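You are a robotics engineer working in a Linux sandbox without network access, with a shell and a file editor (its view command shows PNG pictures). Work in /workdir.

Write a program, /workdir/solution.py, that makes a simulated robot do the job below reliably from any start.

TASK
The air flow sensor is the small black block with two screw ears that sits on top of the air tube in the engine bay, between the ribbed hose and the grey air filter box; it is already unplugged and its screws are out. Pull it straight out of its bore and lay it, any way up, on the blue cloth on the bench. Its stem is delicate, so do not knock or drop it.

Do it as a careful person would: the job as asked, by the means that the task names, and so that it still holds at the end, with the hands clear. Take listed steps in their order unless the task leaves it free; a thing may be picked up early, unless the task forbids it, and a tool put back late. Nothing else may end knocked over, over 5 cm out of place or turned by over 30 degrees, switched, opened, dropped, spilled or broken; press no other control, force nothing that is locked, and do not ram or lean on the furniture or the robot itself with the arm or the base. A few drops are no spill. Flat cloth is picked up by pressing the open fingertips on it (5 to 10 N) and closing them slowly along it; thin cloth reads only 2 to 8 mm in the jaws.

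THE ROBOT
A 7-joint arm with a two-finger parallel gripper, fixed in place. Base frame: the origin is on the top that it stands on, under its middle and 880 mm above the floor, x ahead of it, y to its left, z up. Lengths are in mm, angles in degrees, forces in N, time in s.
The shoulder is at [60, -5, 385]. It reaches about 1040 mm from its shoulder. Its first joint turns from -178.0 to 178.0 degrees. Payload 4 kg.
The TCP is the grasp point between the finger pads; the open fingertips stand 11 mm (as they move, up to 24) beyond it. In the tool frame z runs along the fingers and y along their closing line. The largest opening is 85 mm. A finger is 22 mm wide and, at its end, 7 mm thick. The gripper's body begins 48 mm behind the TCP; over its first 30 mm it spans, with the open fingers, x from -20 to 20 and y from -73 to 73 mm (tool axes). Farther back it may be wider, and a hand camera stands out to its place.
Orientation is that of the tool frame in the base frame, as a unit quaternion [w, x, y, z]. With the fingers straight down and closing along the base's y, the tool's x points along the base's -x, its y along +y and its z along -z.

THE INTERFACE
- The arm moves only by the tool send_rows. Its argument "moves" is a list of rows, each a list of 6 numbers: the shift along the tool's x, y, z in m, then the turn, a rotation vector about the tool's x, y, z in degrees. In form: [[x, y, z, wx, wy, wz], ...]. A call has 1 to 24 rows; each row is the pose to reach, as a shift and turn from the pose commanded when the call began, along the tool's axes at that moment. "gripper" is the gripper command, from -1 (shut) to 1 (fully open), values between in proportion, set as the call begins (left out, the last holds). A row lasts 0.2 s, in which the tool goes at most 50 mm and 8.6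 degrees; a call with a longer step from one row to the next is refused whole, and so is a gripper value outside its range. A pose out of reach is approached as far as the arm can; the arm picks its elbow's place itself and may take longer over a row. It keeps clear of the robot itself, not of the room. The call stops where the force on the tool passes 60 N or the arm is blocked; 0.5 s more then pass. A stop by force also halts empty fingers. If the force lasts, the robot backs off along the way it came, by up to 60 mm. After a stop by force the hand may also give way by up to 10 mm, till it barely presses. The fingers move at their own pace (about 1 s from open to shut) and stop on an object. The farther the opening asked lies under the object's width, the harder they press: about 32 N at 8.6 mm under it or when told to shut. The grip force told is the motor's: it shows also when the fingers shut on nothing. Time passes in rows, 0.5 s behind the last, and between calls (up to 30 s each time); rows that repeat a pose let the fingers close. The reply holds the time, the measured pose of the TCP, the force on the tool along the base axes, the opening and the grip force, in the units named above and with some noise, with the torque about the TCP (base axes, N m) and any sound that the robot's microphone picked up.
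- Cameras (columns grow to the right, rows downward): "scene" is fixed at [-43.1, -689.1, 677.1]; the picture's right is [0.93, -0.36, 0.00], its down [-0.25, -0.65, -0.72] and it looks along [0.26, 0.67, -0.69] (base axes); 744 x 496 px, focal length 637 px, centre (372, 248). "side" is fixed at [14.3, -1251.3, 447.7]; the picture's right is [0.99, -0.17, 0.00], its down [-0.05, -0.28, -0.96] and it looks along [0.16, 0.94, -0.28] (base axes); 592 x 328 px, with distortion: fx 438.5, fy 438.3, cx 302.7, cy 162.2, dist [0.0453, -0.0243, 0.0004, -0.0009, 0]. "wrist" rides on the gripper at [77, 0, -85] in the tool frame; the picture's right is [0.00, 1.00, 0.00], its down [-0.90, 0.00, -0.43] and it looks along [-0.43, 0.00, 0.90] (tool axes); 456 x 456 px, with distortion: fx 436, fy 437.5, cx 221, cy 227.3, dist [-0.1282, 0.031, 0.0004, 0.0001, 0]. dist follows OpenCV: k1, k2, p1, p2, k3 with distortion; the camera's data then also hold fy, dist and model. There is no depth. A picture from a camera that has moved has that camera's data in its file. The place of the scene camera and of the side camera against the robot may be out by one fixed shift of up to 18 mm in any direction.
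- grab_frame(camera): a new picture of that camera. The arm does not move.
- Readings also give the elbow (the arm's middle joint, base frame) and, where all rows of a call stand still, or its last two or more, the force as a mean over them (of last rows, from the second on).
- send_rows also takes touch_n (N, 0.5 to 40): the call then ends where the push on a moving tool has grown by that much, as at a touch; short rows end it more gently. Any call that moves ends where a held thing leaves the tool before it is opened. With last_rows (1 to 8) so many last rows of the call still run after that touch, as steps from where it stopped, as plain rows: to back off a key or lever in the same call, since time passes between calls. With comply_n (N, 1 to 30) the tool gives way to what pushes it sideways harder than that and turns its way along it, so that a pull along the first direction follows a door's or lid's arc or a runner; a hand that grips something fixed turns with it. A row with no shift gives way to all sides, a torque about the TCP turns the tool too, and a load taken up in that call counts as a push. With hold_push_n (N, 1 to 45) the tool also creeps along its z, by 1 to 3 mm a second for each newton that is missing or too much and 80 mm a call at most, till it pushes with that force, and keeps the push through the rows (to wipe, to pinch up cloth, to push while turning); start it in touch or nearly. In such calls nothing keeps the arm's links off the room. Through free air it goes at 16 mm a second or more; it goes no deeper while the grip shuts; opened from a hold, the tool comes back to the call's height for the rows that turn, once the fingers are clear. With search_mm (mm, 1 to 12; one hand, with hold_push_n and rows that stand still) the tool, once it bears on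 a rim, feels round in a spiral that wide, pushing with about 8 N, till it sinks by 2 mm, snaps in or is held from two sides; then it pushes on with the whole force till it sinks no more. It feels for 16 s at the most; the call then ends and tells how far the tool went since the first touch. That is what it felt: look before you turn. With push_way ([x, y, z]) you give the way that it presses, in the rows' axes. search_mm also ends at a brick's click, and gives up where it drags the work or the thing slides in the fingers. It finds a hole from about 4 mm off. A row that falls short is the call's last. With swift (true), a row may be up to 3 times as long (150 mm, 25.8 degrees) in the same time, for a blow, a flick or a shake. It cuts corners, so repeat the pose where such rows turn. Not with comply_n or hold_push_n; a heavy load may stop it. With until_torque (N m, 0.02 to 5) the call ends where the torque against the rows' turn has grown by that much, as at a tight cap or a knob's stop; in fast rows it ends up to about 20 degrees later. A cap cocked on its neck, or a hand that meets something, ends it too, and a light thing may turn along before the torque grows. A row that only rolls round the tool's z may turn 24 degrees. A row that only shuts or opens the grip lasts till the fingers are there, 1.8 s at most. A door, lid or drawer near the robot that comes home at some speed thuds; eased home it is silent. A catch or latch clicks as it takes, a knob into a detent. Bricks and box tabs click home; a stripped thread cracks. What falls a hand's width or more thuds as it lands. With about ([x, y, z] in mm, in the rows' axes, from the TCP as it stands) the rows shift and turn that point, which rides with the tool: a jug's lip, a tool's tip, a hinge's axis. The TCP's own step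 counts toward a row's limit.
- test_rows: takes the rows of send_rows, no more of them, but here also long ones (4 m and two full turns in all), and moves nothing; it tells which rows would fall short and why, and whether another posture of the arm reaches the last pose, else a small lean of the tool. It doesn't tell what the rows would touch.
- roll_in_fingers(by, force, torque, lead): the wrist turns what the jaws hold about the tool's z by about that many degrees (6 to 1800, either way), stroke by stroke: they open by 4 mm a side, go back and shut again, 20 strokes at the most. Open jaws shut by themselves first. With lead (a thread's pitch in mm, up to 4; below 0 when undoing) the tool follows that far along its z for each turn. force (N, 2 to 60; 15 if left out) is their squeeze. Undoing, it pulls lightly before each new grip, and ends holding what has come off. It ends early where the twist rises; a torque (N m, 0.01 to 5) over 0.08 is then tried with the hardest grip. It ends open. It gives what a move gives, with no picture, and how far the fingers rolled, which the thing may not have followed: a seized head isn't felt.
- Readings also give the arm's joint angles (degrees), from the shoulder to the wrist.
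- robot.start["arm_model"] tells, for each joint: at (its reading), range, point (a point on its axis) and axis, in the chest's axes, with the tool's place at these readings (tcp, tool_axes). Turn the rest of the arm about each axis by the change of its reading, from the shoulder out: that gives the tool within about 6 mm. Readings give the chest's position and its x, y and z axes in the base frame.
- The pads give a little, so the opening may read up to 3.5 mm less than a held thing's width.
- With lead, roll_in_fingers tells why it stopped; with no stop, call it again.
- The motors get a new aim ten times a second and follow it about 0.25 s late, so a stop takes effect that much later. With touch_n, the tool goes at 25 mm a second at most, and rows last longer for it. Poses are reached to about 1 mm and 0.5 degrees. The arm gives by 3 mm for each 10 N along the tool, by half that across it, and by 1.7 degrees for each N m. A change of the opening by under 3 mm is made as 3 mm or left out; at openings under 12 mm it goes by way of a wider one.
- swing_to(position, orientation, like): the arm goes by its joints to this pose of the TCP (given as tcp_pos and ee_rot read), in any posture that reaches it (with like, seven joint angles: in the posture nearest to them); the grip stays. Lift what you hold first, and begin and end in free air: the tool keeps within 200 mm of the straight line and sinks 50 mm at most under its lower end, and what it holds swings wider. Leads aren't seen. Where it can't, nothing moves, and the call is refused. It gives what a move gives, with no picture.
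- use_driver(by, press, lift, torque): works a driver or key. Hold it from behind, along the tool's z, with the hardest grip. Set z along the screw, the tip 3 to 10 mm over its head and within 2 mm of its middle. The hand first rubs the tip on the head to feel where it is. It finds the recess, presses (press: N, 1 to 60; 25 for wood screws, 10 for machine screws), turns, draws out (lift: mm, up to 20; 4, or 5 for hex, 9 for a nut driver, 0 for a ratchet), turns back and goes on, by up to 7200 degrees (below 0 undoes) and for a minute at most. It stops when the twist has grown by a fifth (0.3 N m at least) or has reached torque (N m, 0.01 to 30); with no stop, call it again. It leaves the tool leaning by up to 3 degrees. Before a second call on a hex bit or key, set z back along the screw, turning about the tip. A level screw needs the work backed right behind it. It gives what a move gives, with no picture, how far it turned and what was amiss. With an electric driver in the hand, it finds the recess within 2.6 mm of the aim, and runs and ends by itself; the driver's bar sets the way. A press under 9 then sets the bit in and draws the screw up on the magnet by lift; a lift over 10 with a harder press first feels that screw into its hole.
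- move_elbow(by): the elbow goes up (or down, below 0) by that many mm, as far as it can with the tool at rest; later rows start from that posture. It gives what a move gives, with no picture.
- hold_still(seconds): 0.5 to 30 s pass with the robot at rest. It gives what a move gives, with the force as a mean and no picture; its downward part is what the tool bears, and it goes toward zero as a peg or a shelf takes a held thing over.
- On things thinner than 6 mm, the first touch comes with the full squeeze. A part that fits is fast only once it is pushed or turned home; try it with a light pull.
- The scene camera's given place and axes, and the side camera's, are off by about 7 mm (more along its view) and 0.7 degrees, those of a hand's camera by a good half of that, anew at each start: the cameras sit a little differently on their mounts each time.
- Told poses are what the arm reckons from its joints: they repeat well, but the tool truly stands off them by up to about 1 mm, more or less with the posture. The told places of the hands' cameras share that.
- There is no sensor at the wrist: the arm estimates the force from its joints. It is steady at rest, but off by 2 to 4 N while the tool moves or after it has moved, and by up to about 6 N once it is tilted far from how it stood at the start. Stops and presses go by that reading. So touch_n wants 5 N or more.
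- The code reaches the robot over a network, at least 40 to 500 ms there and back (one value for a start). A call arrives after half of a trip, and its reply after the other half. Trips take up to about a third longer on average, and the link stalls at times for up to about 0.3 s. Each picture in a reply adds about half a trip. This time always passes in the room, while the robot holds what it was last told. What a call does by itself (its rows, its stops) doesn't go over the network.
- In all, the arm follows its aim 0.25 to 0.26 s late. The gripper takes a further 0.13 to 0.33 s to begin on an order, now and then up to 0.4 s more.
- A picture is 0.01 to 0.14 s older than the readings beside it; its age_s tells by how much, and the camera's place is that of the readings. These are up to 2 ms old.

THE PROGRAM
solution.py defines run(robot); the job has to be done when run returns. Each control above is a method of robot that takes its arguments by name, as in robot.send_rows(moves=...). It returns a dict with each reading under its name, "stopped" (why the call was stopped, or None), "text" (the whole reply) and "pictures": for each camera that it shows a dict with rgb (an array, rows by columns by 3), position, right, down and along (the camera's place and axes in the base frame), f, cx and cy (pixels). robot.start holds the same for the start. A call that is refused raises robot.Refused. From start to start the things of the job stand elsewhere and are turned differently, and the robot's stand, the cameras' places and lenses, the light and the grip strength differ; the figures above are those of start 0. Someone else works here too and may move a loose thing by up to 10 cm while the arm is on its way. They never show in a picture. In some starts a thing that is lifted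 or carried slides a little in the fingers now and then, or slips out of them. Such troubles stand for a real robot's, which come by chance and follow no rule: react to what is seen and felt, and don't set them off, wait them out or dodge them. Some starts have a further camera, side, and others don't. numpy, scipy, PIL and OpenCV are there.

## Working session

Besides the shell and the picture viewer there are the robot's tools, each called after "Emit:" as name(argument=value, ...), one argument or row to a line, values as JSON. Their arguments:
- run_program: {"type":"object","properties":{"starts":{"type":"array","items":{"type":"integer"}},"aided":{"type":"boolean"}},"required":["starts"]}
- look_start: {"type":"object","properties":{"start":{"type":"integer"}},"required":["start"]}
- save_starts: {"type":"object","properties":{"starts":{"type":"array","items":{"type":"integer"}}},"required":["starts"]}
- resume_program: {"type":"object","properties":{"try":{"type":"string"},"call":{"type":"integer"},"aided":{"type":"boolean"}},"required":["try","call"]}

Start 0 reads:
time_s: 0.0
tcp_pos: [589.1, -155.9, 252.1]
ee_rot: [0.0, 0.0, 1.0, 0.0]
ft_force: [0.0, 0.0, 0.0]
ft_torque: [0.0, 0.0, 0.0]
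width: 85.1
grip_force: 0.3
joint angles: [4.7, 44.3, 39.9, 78.1, -29.0, 67.9, -142.0]
elbow: [357.1, 18.1, 682.9]
chest position: [0.0, -0.2, 384.8]
chest axes: [[1.0, 0.0, 0.0], [0.0, 1.0, 0.0], [0.0, 0.0, 1.0]]
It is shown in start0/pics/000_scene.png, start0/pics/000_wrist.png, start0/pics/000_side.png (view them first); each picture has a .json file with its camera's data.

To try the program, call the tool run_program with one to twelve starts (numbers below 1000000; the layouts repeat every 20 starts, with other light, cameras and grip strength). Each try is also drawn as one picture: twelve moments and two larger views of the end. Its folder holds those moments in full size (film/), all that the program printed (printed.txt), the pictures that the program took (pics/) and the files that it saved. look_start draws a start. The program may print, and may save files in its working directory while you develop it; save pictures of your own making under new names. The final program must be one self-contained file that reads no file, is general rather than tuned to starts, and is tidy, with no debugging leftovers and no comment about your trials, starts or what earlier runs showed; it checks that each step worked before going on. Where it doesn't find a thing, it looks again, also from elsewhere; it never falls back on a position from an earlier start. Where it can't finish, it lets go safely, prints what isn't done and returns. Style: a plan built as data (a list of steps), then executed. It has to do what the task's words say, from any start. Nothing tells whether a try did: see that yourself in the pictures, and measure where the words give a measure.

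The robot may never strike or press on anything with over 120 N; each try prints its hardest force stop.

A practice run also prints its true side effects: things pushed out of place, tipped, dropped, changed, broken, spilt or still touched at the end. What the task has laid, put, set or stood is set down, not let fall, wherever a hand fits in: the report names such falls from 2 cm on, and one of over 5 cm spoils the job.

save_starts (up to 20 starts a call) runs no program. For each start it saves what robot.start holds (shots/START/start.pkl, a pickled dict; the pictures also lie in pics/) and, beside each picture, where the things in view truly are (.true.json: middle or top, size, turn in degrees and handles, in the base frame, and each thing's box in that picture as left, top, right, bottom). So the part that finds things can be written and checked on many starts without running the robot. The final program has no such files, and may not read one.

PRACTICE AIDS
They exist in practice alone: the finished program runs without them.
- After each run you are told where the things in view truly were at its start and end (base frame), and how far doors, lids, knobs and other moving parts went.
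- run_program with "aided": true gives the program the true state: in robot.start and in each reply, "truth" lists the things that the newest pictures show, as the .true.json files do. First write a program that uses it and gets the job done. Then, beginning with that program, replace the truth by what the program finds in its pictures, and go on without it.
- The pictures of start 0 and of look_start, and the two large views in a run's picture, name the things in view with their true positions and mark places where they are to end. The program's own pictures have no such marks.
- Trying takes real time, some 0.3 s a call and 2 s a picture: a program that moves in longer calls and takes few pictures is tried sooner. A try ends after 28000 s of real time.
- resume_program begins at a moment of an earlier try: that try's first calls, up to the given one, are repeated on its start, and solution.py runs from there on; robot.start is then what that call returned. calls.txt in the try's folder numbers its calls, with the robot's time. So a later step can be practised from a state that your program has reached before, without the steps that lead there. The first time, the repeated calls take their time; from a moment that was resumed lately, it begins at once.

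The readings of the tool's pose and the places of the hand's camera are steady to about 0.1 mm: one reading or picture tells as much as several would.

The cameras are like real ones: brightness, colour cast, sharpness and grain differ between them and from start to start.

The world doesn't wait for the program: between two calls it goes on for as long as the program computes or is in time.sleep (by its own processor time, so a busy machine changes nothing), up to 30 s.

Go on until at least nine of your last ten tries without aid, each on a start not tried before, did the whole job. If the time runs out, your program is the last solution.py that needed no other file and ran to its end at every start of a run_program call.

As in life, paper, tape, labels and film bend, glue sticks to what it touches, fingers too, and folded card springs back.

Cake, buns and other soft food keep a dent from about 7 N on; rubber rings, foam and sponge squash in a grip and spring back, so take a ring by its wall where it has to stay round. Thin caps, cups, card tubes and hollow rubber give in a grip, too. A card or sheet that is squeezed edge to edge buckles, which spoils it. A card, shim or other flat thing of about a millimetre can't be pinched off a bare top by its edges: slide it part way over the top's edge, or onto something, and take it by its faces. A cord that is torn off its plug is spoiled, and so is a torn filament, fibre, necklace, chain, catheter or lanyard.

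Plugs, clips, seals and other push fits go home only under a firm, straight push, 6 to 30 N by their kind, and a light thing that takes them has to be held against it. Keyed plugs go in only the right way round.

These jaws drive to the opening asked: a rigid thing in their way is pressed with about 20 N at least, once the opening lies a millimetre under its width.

```bash
cd /workdir; ls -laR . | head -50; cat start0/pics/*.json
```

```text
.:
total 16
drwxr-xr-x  4 agent agent 4096 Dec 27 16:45 .
drwxr-xr-x 22 root  root  4096 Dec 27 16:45 ..
drwxr-xr-x  2 agent agent 4096 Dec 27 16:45 pics
drwxr-xr-x  3 agent agent 4096 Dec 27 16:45 start0

./pics:
total 8
drwxr-xr-x 2 agent agent 4096 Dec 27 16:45 .
drwxr-xr-x 4 agent agent 4096 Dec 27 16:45 ..

./start0:
total 12
drwxr-xr-x 3 agent agent 4096 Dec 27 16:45 .
drwxr-xr-x 4 agent agent 4096 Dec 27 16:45 ..
drwxr-xr-x 2 agent agent 4096 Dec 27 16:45 pics

./start0/pics:
total 1080
drwxr-xr-x 2 agent agent   4096 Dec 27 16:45 .
drwxr-xr-x 3 agent agent   4096 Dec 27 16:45 ..
-rw-r--r-- 1 agent agent    196 Jan  1  1970 000_scene.json
-rw-r--r-- 1 agent agent 544252 Jan  1  1970 000_scene.png
-rw-r--r-- 1 agent agent    273 Jan  1  1970 000_side.json
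-rw-r--r-- 1 agent agent 297834 Jan  1  1970 000_side.png
-rw-r--r-- 1 agent agent    270 Jan  1  1970 000_wrist.json
-rw-r--r-- 1 agent agent 239442 Jan  1  1970 000_wrist.png
{"position": [-43.1, -689.1, 677.1], "right": [0.9312, -0.3644, 0.0], "down": [-0.2525, -0.6452, -0.7211], "along": [0.2628, 0.6715, -0.6928], "f": 637.0, "cx": 372.0, "cy": 248.0, "age_s": 0.028}{"position": [14.3, -1251.3, 447.7], "right": [0.9856, -0.1691, 0.0], "down": [-0.048, -0.2798, -0.9589], "along": [0.1622, 0.945, -0.2839], "f": 438.5, "cx": 302.7, "cy": 162.2, "fy": 438.3, "dist": [0.0453, -0.0243, 0.0004, -0.0009, 0], "model": "radial", "age_s": 0.051}{"position": [512.8, -156.4, 337.2], "right": [-0.0026, 1.0, -0.0003], "down": [0.9027, 0.0025, 0.4304], "along": [0.4304, 0.0009, -0.9027], "f": 436.0, "cx": 221.0, "cy": 227.3, "fy": 437.5, "dist": [-0.1282, 0.031, 0.0004, 0.0001, 0], "model": "radial", "age_s": 0.03}
```

View /workdir/start0/pics/000_scene.png

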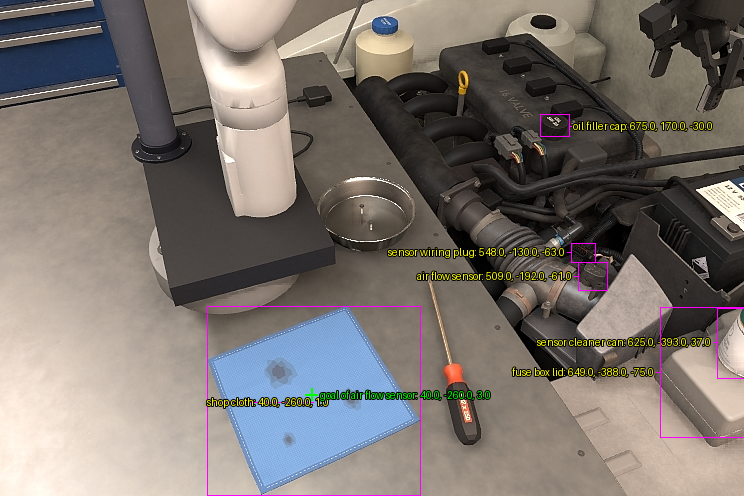

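View /workdir/start0/pics/000_wrist.png

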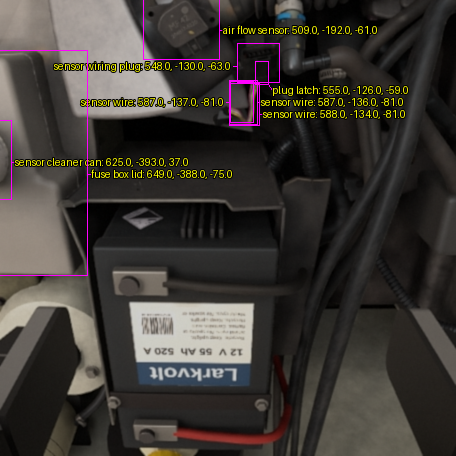

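View /workdir/start0/pics/000_side.png

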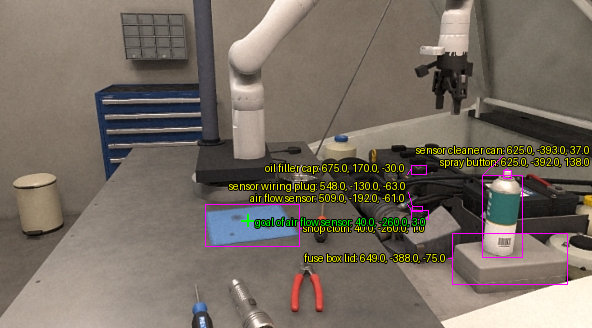

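Emit:
save_starts(
  starts=[0,1,2,3,4,5,6,7,8,9,10,11,12,13,14,15,16,17,18,19],
)

```text
shots/0: start.pkl, pics/000_scene.true.json, pics/000_wrist.true.json, pics/000_side.true.json
shots/1: start.pkl, pics/000_scene.true.json, pics/000_wrist.true.json, pics/000_side.true.json
shots/2: start.pkl, pics/000_scene.true.json, pics/000_wrist.true.json, pics/000_side.true.json
shots/3: start.pkl, pics/000_scene.true.json, pics/000_wrist.true.json, pics/000_side.true.json
shots/4: start.pkl, pics/000_scene.true.json, pics/000_wrist.true.json, pics/000_side.true.json
shots/5: start.pkl, pics/000_scene.true.json, pics/000_wrist.true.json, pics/000_side.true.json
shots/6: start.pkl, pics/000_scene.true.json, pics/000_wrist.true.json, pics/000_side.true.json
shots/7: start.pkl, pics/000_scene.true.json, pics/000_wrist.true.json, pics/000_side.true.json
shots/8: start.pkl, pics/000_scene.true.json, pics/000_wrist.true.json, pics/000_side.true.json
shots/9: start.pkl, pics/000_scene.true.json, pics/000_wrist.true.json, pics/000_side.true.json
shots/10: start.pkl, pics/000_scene.true.json, pics/000_wrist.true.json, pics/000_side.true.json
shots/11: start.pkl, pics/000_scene.true.json, pics/000_wrist.true.json, pics/000_side.true.json
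shots/12: start.pkl, pics/000_scene.true.json, pics/000_wrist.true.json, pics/000_side.true.json
shots/13: start.pkl, pics/000_scene.true.json, pics/000_wrist.true.json, pics/000_side.true.json
shots/14: start.pkl, pics/000_scene.true.json, pics/000_wrist.true.json, pics/000_side.true.json
shots/15: start.pkl, pics/000_scene.true.json, pics/000_wrist.true.json, pics/000_side.true.json
shots/16: start.pkl, pics/000_scene.true.json, pics/000_wrist.true.json, pics/000_side.true.json
shots/17: start.pkl, pics/000_scene.true.json, pics/000_wrist.true.json, pics/000_side.true.json
shots/18: start.pkl, pics/000_scene.true.json, pics/000_wrist.true.json, pics/000_side.true.json
shots/19: start.pkl, pics/000_scene.true.json, pics/000_wrist.true.json, pics/000_side.true.json
```

```bash
cd /workdir; ls -R shots | head -40; nproc; free -g; python3 -c "import cv2,scipy,numpy,sys;print(cv2.__version__,scipy.__version__,numpy.__version__,sys.version)"; pip list 2>/dev/null
```

```text
shots:
0
1
10
11
12
13
14
15
16
17
18
19
2
3
4
5
6
7
8
9

shots/0:
pics
start.pkl

shots/0/pics:
000_scene.json
000_scene.png
000_scene.true.json
000_side.json
000_side.png
000_side.true.json
000_wrist.json
000_wrist.png
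000_wrist.true.json

shots/1:
pics
start.pkl
2
               total        used        free      shared  buff/cache   available
Mem:               3           0           3           0           0           3
Swap:              0           0           0
4.12.0 1.16.1 2.3.5 3.13.15 (main, Aug  5 2026, 12:25:43) [GCC 15.3.0]
```

```bash
cd /workdir; cat shots/0/pics/000_scene.true.json; echo; cat shots/0/pics/000_wrist.true.json; echo; python3 -c "
import pickle,json
d=pickle.load(open('shots/0/start.pkl','rb'))
for k,v in d.items():
    if k!='pictures': print(k,v)
for k,v in d['pictures'].items(): print(k,{a:(b if a!='rgb' else b.shape) for a,b in v.items()})
for s in range(20):
    d=pickle.load(open(f'shots/{s}/start.pkl','rb'))
    print(s,d['tcp_pos'],d['ee_rot'],[ (k,v['rgb'].shape,v['position'],v['f']) for k,v in d['pictures'].items()])
"
```

```text
{"time_s": 0.0, "things": [{"name": "air flow sensor", "centre": [509.0, -192.0, -61.0], "size": [50.0, 48.0, 61.0], "yaw": -59.0, "tilt": 15, "foot_top_z": [-97.0, -24.0], "box": [578, 262, 607, 290]}, {"name": "shop cloth", "centre": [40.0, -260.0, 1.0], "corners": [[150.0, -349.0, 3.0], [129.0, -150.0, 1.0], [-69.0, -172.0, 1.0], [-48.0, -369.0, 1.0]], "top_z": 3.0, "own_corners": [[-69.0, -172.0, 1.0], [-48.0, -369.0, 1.0], [150.0, -349.0, 3.0], [129.0, -150.0, 1.0]], "lies_open": 1.0, "box": [207, 306, 420, 495]}, {"name": "spray button", "centre": [625.0, -392.0, 138.0], "handles": [[625.0, -393.0, 145.0]], "moves": "slides", "axis": [0.0, 0.0, -1.0], "now": -0.0, "shut_open": [0.0, 3.0]}, {"name": "plug latch", "centre": [555.0, -126.0, -59.0], "handles": [[561.0, -125.0, -62.0]], "moves": "turns", "axis": [-0.18, 0.97, -0.16], "pivot": [551.0, -126.0, -56.0], "now": -0.0, "shut_open": [0.0, 9.0]}, {"name": "sensor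 wiring plug", "centre": [548.0, -130.0, -63.0], "size": [35.0, 30.0, 14.0], "yaw": -79.0, "tilt": 45, "foot_top_z": [-81.0, -45.0], "box": [571, 243, 595, 262]}, {"name": "sensor cleaner can", "centre": [625.0, -393.0, 37.0], "size": [67.0, 67.0, 183.0], "yaw": -133.0, "tilt": 0, "foot_top_z": [-55.0, 128.0], "box": [717, 308, 744, 378]}, {"name": "sensor wire", "centre": [587.0, -136.0, -81.0], "corners": [[605.0, -134.0, -92.0], [558.0, -129.0, -73.0], [558.0, -129.0, -73.0], [591.0, -153.0, -79.0]], "top_z": -73.0}, {"name": "sensor wire", "centre": [587.0, -137.0, -81.0], "corners": [[603.0, -134.0, -92.0], [559.0, -132.0, -72.0], [559.0, -132.0, -72.0], [589.0, -152.0, -79.0]], "top_z": -72.0}, {"name": "sensor wire", "centre": [588.0, -134.0, -81.0], "corners": [[607.0, -134.0, -91.0], [557.0, -126.0, -73.0], [557.0, -126.0, -73.0], [592.0, -153.0, -78.0]], "top_z": -73.0}, {"name": "fuse box lid", "centre": [649.0, -388.0, -75.0], "size": [154.0, 221.0, 40.0], "yaw": -90.0, "tilt": 0, "foot_top_z": [-95.0, -55.0], "box": [660, 307, 744, 437]}, {"name": "oil filler cap", "centre": [675.0, 170.0, -30.0], "size": [52.0, 51.0, 18.0], "yaw": -90.0, "tilt": 0, "foot_top_z": [-39.0, -21.0], "box": [540, 114, 569, 136]}]}
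{"time_s": 0.0, "things": [{"name": "air flow sensor", "centre": [509.0, -192.0, -61.0], "size": [50.0, 48.0, 61.0], "yaw": -59.0, "tilt": 15, "foot_top_z": [-97.0, -24.0], "box": [143, -3, 219, 59]}, {"name": "shop cloth", "centre": [40.0, -260.0, 1.0], "corners": [[150.0, -349.0, 3.0], [129.0, -150.0, 1.0], [-69.0, -172.0, 1.0], [-48.0, -369.0, 1.0]], "top_z": 3.0, "own_corners": [[-69.0, -172.0, 1.0], [-48.0, -369.0, 1.0], [150.0, -349.0, 3.0], [129.0, -150.0, 1.0]], "lies_open": 1.0}, {"name": "spray button", "centre": [625.0, -392.0, 138.0], "handles": [[625.0, -393.0, 145.0]], "moves": "slides", "axis": [0.0, 0.0, -1.0], "now": -0.0, "shut_open": [0.0, 3.0]}, {"name": "plug latch", "centre": [555.0, -126.0, -59.0], "handles": [[561.0, -125.0, -62.0]], "moves": "turns", "axis": [-0.18, 0.97, -0.16], "pivot": [551.0, -126.0, -56.0], "now": -0.0, "shut_open": [0.0, 9.0], "box": [255, 61, 268, 84]}, {"name": "sensor wiring plug", "centre": [548.0, -130.0, -63.0], "size": [35.0, 30.0, 14.0], "yaw": -79.0, "tilt": 45, "foot_top_z": [-81.0, -45.0], "box": [237, 43, 279, 82]}, {"name": "sensor cleaner can", "centre": [625.0, -393.0, 37.0], "size": [67.0, 67.0, 183.0], "yaw": -133.0, "tilt": 0, "foot_top_z": [-55.0, 128.0], "box": [-23, 120, 11, 199]}, {"name": "sensor wire", "centre": [587.0, -136.0, -81.0], "corners": [[605.0, -134.0, -92.0], [558.0, -129.0, -73.0], [558.0, -129.0, -73.0], [591.0, -153.0, -79.0]], "top_z": -73.0, "box": [229, 80, 257, 124]}, {"name": "sensor wire", "centre": [587.0, -137.0, -81.0], "corners": [[603.0, -134.0, -92.0], [559.0, -132.0, -72.0], [559.0, -132.0, -72.0], [589.0, -152.0, -79.0]], "top_z": -72.0, "box": [230, 81, 253, 122]}, {"name": "sensor wire", "centre": [588.0, -134.0, -81.0], "corners": [[607.0, -134.0, -91.0], [557.0, -126.0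, -73.0], [557.0, -126.0, -73.0], [592.0, -153.0, -78.0]], "top_z": -73.0, "box": [229, 83, 259, 125]}, {"name": "fuse box lid", "centre": [649.0, -388.0, -75.0], "size": [154.0, 221.0, 40.0], "yaw": -90.0, "tilt": 0, "foot_top_z": [-95.0, -55.0], "box": [-23, 50, 87, 275]}, {"name": "oil filler cap", "centre": [675.0, 170.0, -30.0], "size": [52.0, 51.0, 18.0], "yaw": -90.0, "tilt": 0, "foot_top_z": [-39.0, -21.0]}]}
stopped None
text time_s: 0.0
tcp_pos: [589.1, -155.9, 252.1]
ee_rot: [0.0, 0.0, 1.0, 0.0]
ft_force: [0.0, 0.0, 0.0]
ft_torque: [0.0, 0.0, 0.0]
width: 85.1
grip_force: 0.3
joint angles: [4.7, 44.3, 39.9, 78.1, -29.0, 67.9, -142.0]
elbow: [357.1, 18.1, 682.9]
chest position: [0.0, -0.2, 384.8]
chest axes: [[1.0, 0.0, 0.0], [0.0, 1.0, 0.0], [0.0, 0.0, 1.0]]
time_s 0.0
tcp_pos [589.1, -155.9, 252.1]
ee_rot [0.0, 0.0, 1.0, 0.0]
ft_force [0.0, 0.0, 0.0]
ft_torque [0.0, 0.0, 0.0]
width 85.1
grip_force 0.3
joint angles [4.7, 44.3, 39.9, 78.1, -29.0, 67.9, -142.0]
elbow [357.1, 18.1, 682.9]
chest position [0.0, -0.2, 384.8]
chest axes [[1.0, 0.0, 0.0], [0.0, 1.0, 0.0], [0.0, 0.0, 1.0]]
arm_model {'at': [4.74, 44.35, 39.93, 78.05, -28.96, 67.91, -142.02], 'range': [[-175.0, 175.0], [-126.0, 126.0], [-175.0, 175.0], [2.0, 145.0], [-175.0, 175.0], [-117.0, 117.0], [-175.0, 175.0]], 'point': [[60.0, 0.0, -128.3], [60.4, -5.4, 0.0], [207.5, 0.4, 150.5], [356.6, 17.7, 298.1], [511.4, -95.9, 216.8], [588.9, -156.1, 176.9], [589.0, -156.0, 9.5]], 'axis': [[0.0, 0.0, 1.0], [-0.0826, 0.9966, 0.0], [-0.6966, -0.0577, -0.7151], [0.3941, 0.8021, -0.4486], [-0.7308, 0.5695, 0.3763], [0.6147, 0.7888, -0.0001], [0.0002, -0.0001, 1.0]], 'slides': [False, False, False, False, False, False, False], 'tcp': [588.9, -155.9, -132.6], 'tool_axes': [[-1.0, -0.0008, 0.0003], [-0.0008, 1.0, 0.0001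], [-0.0002, 0.0001, -1.0]]}
scene {'position': array([ -43.1, -689.1,  677.1]), 'right': array([ 0.9312, -0.3644,  0.    ]), 'down': array([-0.2525, -0.6452, -0.7211]), 'along': array([ 0.2628,  0.6715, -0.6928]), 'f': 637.0, 'cx': 372.0, 'cy': 248.0, 'age_s': 0.028, 'rgb': (496, 744, 3)}
wrist {'position': array([ 512.8, -156.4,  337.2]), 'right': array([-2.6e-03,  1.0e+00, -3.0e-04]), 'down': array([0.9027, 0.0025, 0.4304]), 'along': array([ 4.304e-01,  9.000e-04, -9.027e-01]), 'f': 436.0, 'cx': 221.0, 'cy': 227.3, 'fy': 437.5, 'dist': array([-1.282e-01,  3.100e-02,  4.000e-04,  1.000e-04,  0.000e+00]), 'model': 'radial', 'age_s': 0.03, 'rgb': (456, 456, 3)}
side {'position': array([   14.3, -1251.3,   447.7]), 'right': array([ 0.9856, -0.1691,  0.    ]), 'down': array([-0.048 , -0.2798, -0.9589]), 'along': array([ 0.1622,  0.945 , -0.2839]), 'f': 438.5, 'cx': 302.7, 'cy': 162.2, 'fy': 438.3, 'dist': array([ 0.0453, -0.0243,  0.0004, -0.0009,  0.    ]), 'model': 'radial', 'age_s': 0.051, 'rgb': (328, 592, 3)}
0 [589.1, -155.9, 252.1] [0.0, 0.0, 1.0, 0.0] [('scene', (496, 744, 3), array([ -43.1, -689.1,  677.1]), 637.0), ('wrist', (456, 456, 3), array([ 512.8, -156.4,  337.2]), 436.0), ('side', (328, 592, 3), array([   14.3, -1251.3,   447.7]), 438.5)]
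1 [76.0, -538.2, 209.8] [0.0, 0.0, 1.0, 0.0] [('scene', (496, 744, 3), array([-488.7, -362.6,  600.7]), 681.4), ('wrist', (456, 456, 3), array([-2.000e-01, -5.391e+02,  2.947e+02]), 436.0), ('side', (328, 592, 3), array([  435.2, -1048.2,   385.1]), 438.5)]
2 [64.0, -552.3, 216.6] [0.0, 0.0, 1.0, 0.0] [('scene', (496, 744, 3), array([ 337.2, -867.3,  722.9]), 681.4), ('wrist', (456, 456, 3), array([ -13. , -551.3,  301.4]), 436.0), ('side', (328, 592, 3), array([ 706.5, -955.1,  242.7]), 438.5)]
3 [463.8, 10.9, 201.7] [0.0, 0.001, 1.0, 0.0] [('scene', (496, 744, 3), array([-144.5, -731.5,  547.8]), 681.4), ('wrist', (456, 456, 3), array([386.3,  10.8, 286.8]), 436.0), ('side', (328, 592, 3), array([ 949.4, -423.5,  237.1]), 428.2)]
4 [321.7, -469.8, 248.0] [0.0, 0.0, 1.0, 0.0] [('scene', (496, 744, 3), array([-372. , -709.6, 1043.5]), 681.4), ('wrist', (456, 456, 3), array([ 244.6, -468.9,  332.9]), 436.0), ('side', (328, 592, 3), array([  -60.7, -1013.7,   313.6]), 438.5)]
5 [353.3, -386.0, 248.1] [0.0, 0.0, 1.0, 0.0] [('scene', (496, 744, 3), array([-286.1, -485.5,  713.7]), 681.4), ('wrist', (456, 456, 3), array([ 276.8, -384.8,  333.3]), 436.0), ('side', (328, 592, 3), array([813.4, 234.8, 413.1]), 416.7)]
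6 [240.2, -388.2, 186.5] [0.0, 0.0, 1.0, 0.0] [('scene', (496, 744, 3), array([-312.7, -394.7,  727.6]), 681.4), ('wrist', (456, 456, 3), array([ 163.1, -389.1,  271.5]), 436.0), ('side', (328, 592, 3), array([ 475.8, -904.6,  442.8]), 438.5)]
7 [543.8, 6.7, 291.5] [0.0, 0.0, 1.0, 0.0] [('scene', (496, 744, 3), array([-270.7, -647.6, 1072.9]), 681.4), ('wrist', (456, 456, 3), array([467.5,   5.7, 376.1]), 436.0), ('side', (328, 592, 3), array([ 958.6, -418.1,  291.3]), 413.7)]
8 [213.3, -477.0, 243.0] [-0.001, -0.001, 1.0, 0.0] [('scene', (496, 744, 3), array([-387.9, -534.2,  636.3]), 681.4), ('wrist', (456, 456, 3), array([ 136.7, -478.4,  328. ]), 436.0), ('side', (328, 592, 3), array([ -116.1, -1003.6,   288.8]), 438.5)]
9 [396.1, -254.0, 291.9] [0.001, 0.001, 1.0, 0.0] [('scene', (496, 744, 3), array([-234.8, -539.3,  684.5]), 681.4), ('wrist', (456, 456, 3), array([ 319.5, -254.7,  376.7]), 436.0), ('side', (328, 592, 3), array([ 944.1, -440.1,  247.8]), 416.5)]
10 [595.3, -195.8, 195.0] [0.0, 0.0, 1.0, 0.0] [('scene', (496, 744, 3), array([-332.5, -227.1,  724.1]), 613.1), ('wrist', (456, 456, 3), array([ 519.1, -194.9,  280. ]), 436.0), ('side', (328, 592, 3), array([ 115.6, -938.2,  319.8]), 438.5)]
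11 [399.4, -352.7, 220.3] [0.0, 0.0, 1.0, 0.001] [('scene', (496, 744, 3), array([-492.3, -432.7, 1021. ]), 681.4), ('wrist', (456, 456, 3), array([ 322.6, -351.8,  305.4]), 436.0), ('side', (328, 592, 3), array([-127.4, -907.3,  320.3]), 438.5)]
12 [97.0, -526.0, 231.4] [0.0, 0.0, 1.0, 0.0] [('scene', (496, 744, 3), array([ 469.5, -931.1,  573. ]), 681.4), ('wrist', (456, 456, 3), array([  20.9, -525.5,  316.2]), 436.0), ('side', (328, 592, 3), array([-497.2, -730.3,  253.2]), 438.5)]
13 [277.5, -313.0, 196.9] [0.0, 0.0, 1.0, 0.0] [('scene', (496, 744, 3), array([-462.7, -283.4,  571.6]), 681.4), ('wrist', (456, 456, 3), array([ 200.4, -312.2,  282. ]), 436.0), ('side', (328, 592, 3), array([ 436.2, -928. ,  278.3]), 438.5)]
14 [376.1, -315.1, 226.7] [0.0, 0.0, 1.0, 0.001] [('scene', (496, 744, 3), array([ 730.3, -603.8,  548.7]), 574.9), ('wrist', (456, 456, 3), array([ 298.6, -315.9,  311.6]), 436.0), ('side', (328, 592, 3), array([-205.5, -857.1,  272.8]), 438.5)]
15 [542.7, -36.4, 276.3] [0.001, 0.0, 1.0, 0.001] [('scene', (496, 744, 3), array([-118.4, -529.4,  770.3]), 641.5), ('wrist', (456, 456, 3), array([466.5, -36.7, 360.7]), 436.0), ('side', (328, 592, 3), array([ -16.4, -913.7,  306.6]), 438.5)]
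16 [146.1, -538.3, 193.9] [0.0, 0.0, 1.0, 0.0] [('scene', (496, 744, 3), array([-374. , -636.1,  628.8]), 681.4), ('wrist', (456, 456, 3), array([  69.1, -537.3,  278.6]), 436.0), ('side', (328, 592, 3), array([ 621.8, -934.4,  447.4]), 438.5)]
17 [429.9, -361.1, 228.5] [0.0, 0.0, 1.0, 0.0] [('scene', (496, 744, 3), array([-114.3, -740.5,  634.3]), 665.2), ('wrist', (456, 456, 3), array([ 353.2, -359.8,  313.2]), 436.0), ('side', (328, 592, 3), array([-533.6, -324.5,  445.8]), 438.5)]
18 [536.0, -145.3, 291.7] [0.0, 0.0, 1.0, 0.0] [('scene', (496, 744, 3), array([-262.2, -504.4,  686.1]), 651.3), ('wrist', (456, 456, 3), array([ 458.4, -146.1,  376.3]), 436.0), ('side', (328, 592, 3), array([ 800.2, -599.9,  422.2]), 394.6)]
19 [250.0, -410.6, 231.3] [0.0, 0.0, 1.0, -0.001] [('scene', (496, 744, 3), array([ 320.4, -710.2,  764. ]), 681.4), ('wrist', (456, 456, 3), array([ 173.2, -411.4,  316.3]), 436.0), ('side', (328, 592, 3), array([   35.4, -1012.6,   247.6]), 438.5)]
```

```bash
cd /workdir; cat > mont.py <<'E'
import pickle,json,cv2,numpy as np
def T(s,c='scene'):
    return {t['name']:t for t in json.load(open(f'shots/{s}/pics/000_{c}.true.json'))['things']}
if __name__=='__main__':
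  for s in range(20):
    t={}
    for c in ('scene','wrist','side'): t.update(T(s,c))
    a=t['air flow sensor']
    print(s,a['centre'],a['size'],a['yaw'],a['tilt'],a['foot_top_z'],'cloth',t['shop cloth']['centre'],'plug',t['sensor wiring plug']['centre'],'can',t.get('sensor cleaner can',{}).get('centre'),'cap',t.get('oil filler cap',{}).get('centre'),t.get('oil filler cap',{}).get('yaw'), [k for k in t if k not in T(0)])
  for g in range(0,20,4):
    ims=[]
    for s in range(g,g+4):
        d=pickle.load(open(f'shots/{s}/start.pkl','rb'))
        im=d['pictures']['scene']['rgb'][:,:,::-1].copy()
        b=T(s)['air flow sensor'].get('box')
        if b: cv2.rectangle(im,(b[0]-4,b[1]-4),(b[2]+4,b[3]+4),(0,255,0),1)
        cv2.putText(im,str(s),(10,30),0,1,(0,255,255),2)
        ims.append(im)
    cv2.imwrite(f'pics/m{g}.png',np.vstack([np.hstack(ims[:2]),np.hstack(ims[2:])]))
E
python3 mont.py
```

```text
0 [509.0, -192.0, -61.0] [50.0, 48.0, 61.0] -59.0 15 [-97.0, -24.0] cloth [40.0, -260.0, 1.0] plug [548.0, -130.0, -63.0] can [625.0, -393.0, 37.0] cap [675.0, 170.0, -30.0] -90.0 []Traceback (most recent call last):
  File "/workdir/mont.py", line 9, in <module>
    print(s,a['centre'],a['size'],a['yaw'],a['tilt'],a['foot_top_z'],'cloth',t['shop cloth']['centre'],'plug',t['sensor wiring plug']['centre'],'can',t.get('sensor cleaner can',{}).get('centre'),'cap',t.get('oil filler cap',{}).get('centre'),t.get('oil filler cap',{}).get('yaw'), [k for k in t if k not in T(0)])
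                                                                                                              ~^^^^^^^^^^^^^^^^^^^^^^
KeyError: 'sensor wiring plug'
```

View /workdir/pics/m0.png

```text
The path /workdir/pics/m0.png does not exist. Please provide a valid path.
```

View /workdir/pics/m4.png

```text
The path /workdir/pics/m4.png does not exist. Please provide a valid path.
```

```bash
cd /workdir; sed -i "s/t\['sensor wiring plug'\]\['centre'\]/t.get('sensor wiring plug',{}).get('centre')/" mont.py; python3 mont.py
```

```text
0 [509.0, -192.0, -61.0] [50.0, 48.0, 61.0] -59.0 15 [-97.0, -24.0] cloth [40.0, -260.0, 1.0] plug [548.0, -130.0, -63.0] can [625.0, -393.0, 37.0] cap [675.0, 170.0, -30.0] -90.0 []
1 [509.0, -192.0, -61.0] [50.0, 48.0, 61.0] -59.0 15 [-97.0, -24.0] cloth [40.0, -260.0, 1.0] plug None can None cap None None ['pliers', 'torch', 'cross-head screwdriver']
2 [509.0, -192.0, -61.0] [50.0, 48.0, 61.0] -59.0 15 [-97.0, -24.0] cloth [40.0, -260.0, 1.0] plug None can None cap None None ['cross-head screwdriver', 'pliers', 'torch', 'spray can cap']
3 [509.0, -192.0, -61.0] [50.0, 48.0, 61.0] -59.0 15 [-97.0, -24.0] cloth [40.0, -260.0, 1.0] plug [548.0, -130.0, -63.0] can None cap [675.0, 170.0, -30.0] -90.0 ['cross-head screw', 'steel parts dish']
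4 [509.0, -192.0, -61.0] [50.0, 48.0, 61.0] -59.0 15 [-97.0, -24.0] cloth [40.0, -260.0, 1.0] plug None can [625.0, -393.0, 37.0] cap None None ['pliers', 'cross-head screwdriver', 'torch', 'spray can cap']
5 [509.0, -192.0, -61.0] [50.0, 48.0, 61.0] -59.0 15 [-97.0, -24.0] cloth [40.0, -260.0, 1.0] plug [548.0, -130.0, -63.0] can [625.0, -393.0, 37.0] cap None None ['cross-head screwdriver', 'pliers', 'cross-head screw']
6 [509.0, -192.0, -61.0] [50.0, 48.0, 61.0] -59.0 15 [-97.0, -24.0] cloth [40.0, -260.0, 1.0] plug None can [625.0, -393.0, 37.0] cap None None ['cross-head screwdriver', 'cross-head screw', 'steel parts dish']
7 [509.0, -192.0, -61.0] [50.0, 48.0, 61.0] -59.0 15 [-97.0, -24.0] cloth [40.0, -260.0, 1.0] plug [548.0, -130.0, -63.0] can None cap [675.0, 170.0, -30.0] -90.0 ['steel parts dish']
8 [509.0, -192.0, -61.0] [50.0, 48.0, 61.0] -59.0 15 [-97.0, -24.0] cloth [40.0, -260.0, 1.0] plug None can None cap None None ['pliers', 'cross-head screwdriver', 'torch']
9 [509.0, -192.0, -61.0] [50.0, 48.0, 61.0] -59.0 15 [-97.0, -24.0] cloth [40.0, -260.0, 1.0] plug [548.0, -130.0, -63.0] can [625.0, -393.0, 37.0] cap None None ['cross-head screwdriver', 'cross-head screw', 'steel parts dish']
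10 [509.0, -192.0, -61.0] [50.0, 48.0, 61.0] -59.0 15 [-97.0, -24.0] cloth [40.0, -260.0, 1.0] plug [548.0, -130.0, -63.0] can [625.0, -393.0, 37.0] cap [675.0, 170.0, -30.0] -90.0 []
11 [509.0, -192.0, -61.0] [50.0, 48.0, 61.0] -59.0 15 [-97.0, -24.0] cloth [40.0, -260.0, 1.0] plug [548.0, -130.0, -63.0] can [625.0, -393.0, 37.0] cap None None ['cross-head screwdriver', 'steel parts dish']
12 [509.0, -192.0, -61.0] [50.0, 48.0, 61.0] -59.0 15 [-97.0, -24.0] cloth [40.0, -260.0, 1.0] plug None can None cap None None ['cross-head screwdriver', 'pliers']
13 [509.0, -192.0, -61.0] [50.0, 48.0, 61.0] -59.0 15 [-97.0, -24.0] cloth [40.0, -260.0, 1.0] plug [548.0, -130.0, -63.0] can [625.0, -393.0, 37.0] cap None None ['cross-head screwdriver', 'steel parts dish']
14 [509.0, -192.0, -61.0] [50.0, 48.0, 61.0] -59.0 15 [-97.0, -24.0] cloth [40.0, -260.0, 1.0] plug [548.0, -130.0, -63.0] can [625.0, -393.0, 37.0] cap None None ['cross-head screwdriver', 'steel parts dish']
15 [509.0, -192.0, -61.0] [50.0, 48.0, 61.0] -59.0 15 [-97.0, -24.0] cloth [40.0, -260.0, 1.0] plug [548.0, -130.0, -63.0] can [625.0, -393.0, 37.0] cap [675.0, 170.0, -30.0] -90.0 ['steel parts dish']
16 [509.0, -192.0, -61.0] [50.0, 48.0, 61.0] -59.0 15 [-97.0, -24.0] cloth [40.0, -260.0, 1.0] plug None can None cap None None ['cross-head screwdriver', 'pliers']
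17 [509.0, -192.0, -61.0] [50.0, 48.0, 61.0] -59.0 15 [-97.0, -24.0] cloth [40.0, -260.0, 1.0] plug [548.0, -130.0, -63.0] can [625.0, -393.0, 37.0] cap None None ['cross-head screwdriver']
18 [509.0, -192.0, -61.0] [50.0, 48.0, 61.0] -59.0 15 [-97.0, -24.0] cloth [40.0, -260.0, 1.0] plug [548.0, -130.0, -63.0] can [625.0, -393.0, 37.0] cap None None ['cross-head screw', 'steel parts dish']
19 [509.0, -192.0, -61.0] [50.0, 48.0, 61.0] -59.0 15 [-97.0, -24.0] cloth [40.0, -260.0, 1.0] plug None can [625.0, -393.0, 37.0] cap None None ['cross-head screwdriver', 'pliers', 'torch']
```

View /workdir/pics/m0.png

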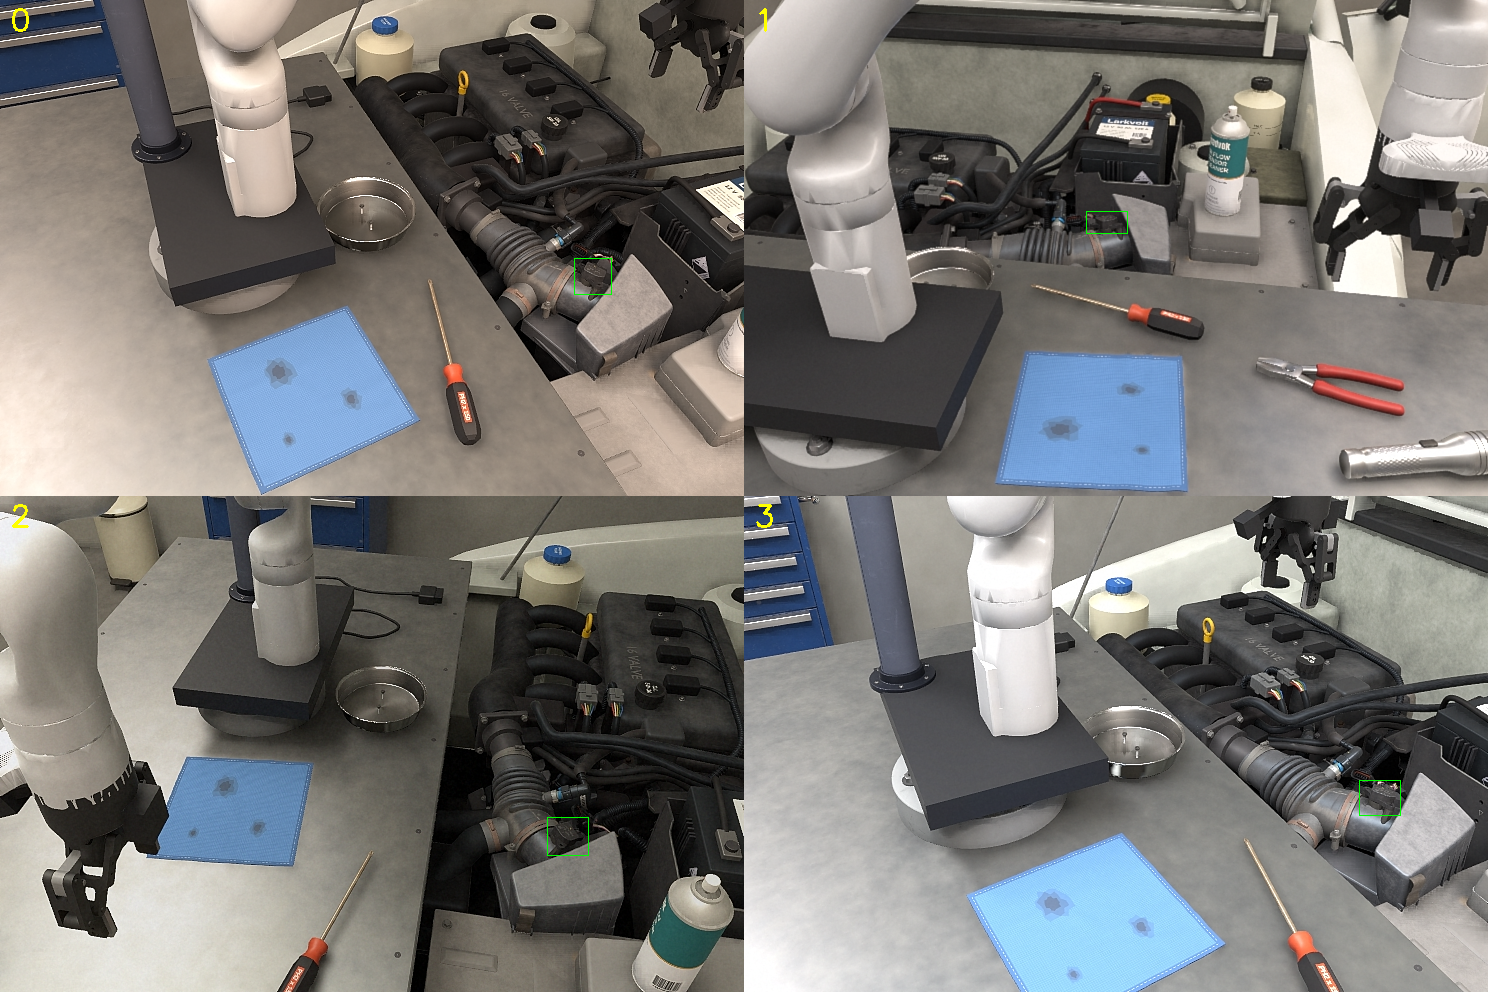

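View /workdir/pics/m4.png

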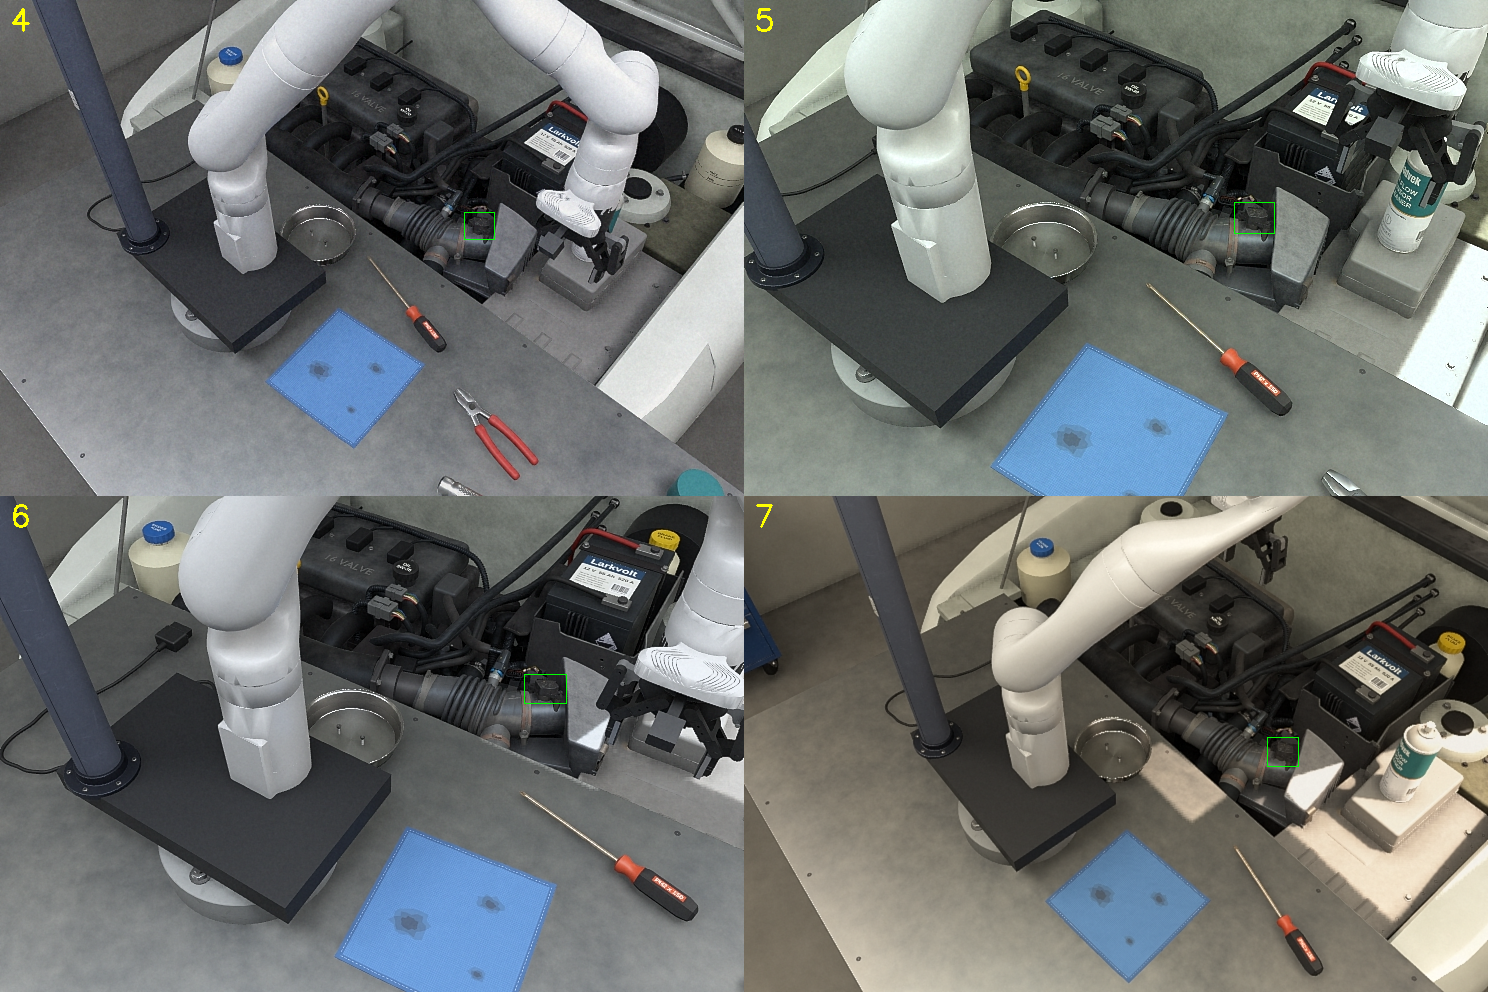

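```bash
cd /workdir; python3 -c "
import cv2,numpy as np
a=[cv2.resize(cv2.imread(f'pics/m{g}.png'),None,fx=.62,fy=.62,interpolation=cv2.INTER_AREA) for g in (8,12,16)]
cv2.imwrite('pics/mm.png',np.vstack([np.hstack(a[:2]),np.hstack([a[2],a[2]*0])]))
"
cat > solution.py <<'E'
import numpy as np, pickle
from scipy.spatial.transform import Rotation as Rot
def quat(R):
    x,y,z,w=Rot.from_matrix(R).as_quat(); return [w,x,y,z]
def rot(q): return Rot.from_quat([q[1],q[2],q[3],q[0]]).as_matrix()
def goto(robot,st,p,R,step=40,ang=8,**k):
    p0=np.array(st['tcp_pos']);R0=rot(st['ee_rot'])
    d=R0.T@(np.array(p)-p0); w=Rot.from_matrix(R0.T@R).as_rotvec(degrees=True)
    n=int(max(1,np.ceil(np.linalg.norm(d)/step),np.ceil(np.linalg.norm(w)/ang)))
    if n>22:
        f=20/n
        st=goto(robot,st,p0+R0@d*f,R0@Rot.from_rotvec(w*f,degrees=True).as_matrix(),step,ang)
        return goto(robot,st,p,R,step,ang,**k)
    rows=[list(d*(i/n)/1000)+list(w*i/n) for i in range(1,n+1)]
    rows.append(rows[-1])
    return robot.send_rows(moves=[[float(x) for x in r] for r in rows],**k)
DOWN=np.diag([-1.,1,-1])
CP=np.array([77,0,-85.]); CA=np.array([-.43,0,.9027])
def view(target,dist,yaw,pitch,roll=0):
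    R=Rot.from_euler('z',yaw,degrees=True).as_matrix()@Rot.from_euler('y',pitch,degrees=True).as_matrix()@Rot.from_euler('x',roll,degrees=True).as_matrix()@DOWN
    return np.array(target)-R@(CP+CA*dist),R
def run(robot):
    st=robot.start
    t=[509,-192,-35]
    out=[]
    for a in [(380,0,0),(380,0,25),(250,0,25),(200,0,0),(200,0,25),(200,40,0),(200,-40,0),(220,0,-20),(220,-80,0),(220,80,0)]:
        p,R=view(t,*a)
        st=goto(robot,st,p,R)
        print(a,p.round(),st['tcp_pos'],st['stopped'],st['joint angles'],list(st['pictures']))
        if 'wrist' not in st['pictures']: st2=robot.grab_frame(camera='wrist')
        else: st2=st
        out.append(st2)
    print(st['text']); print(st2['text'])
    pickle.dump(out,open('views.pkl','wb'))
E
```

```text
(no output)
```

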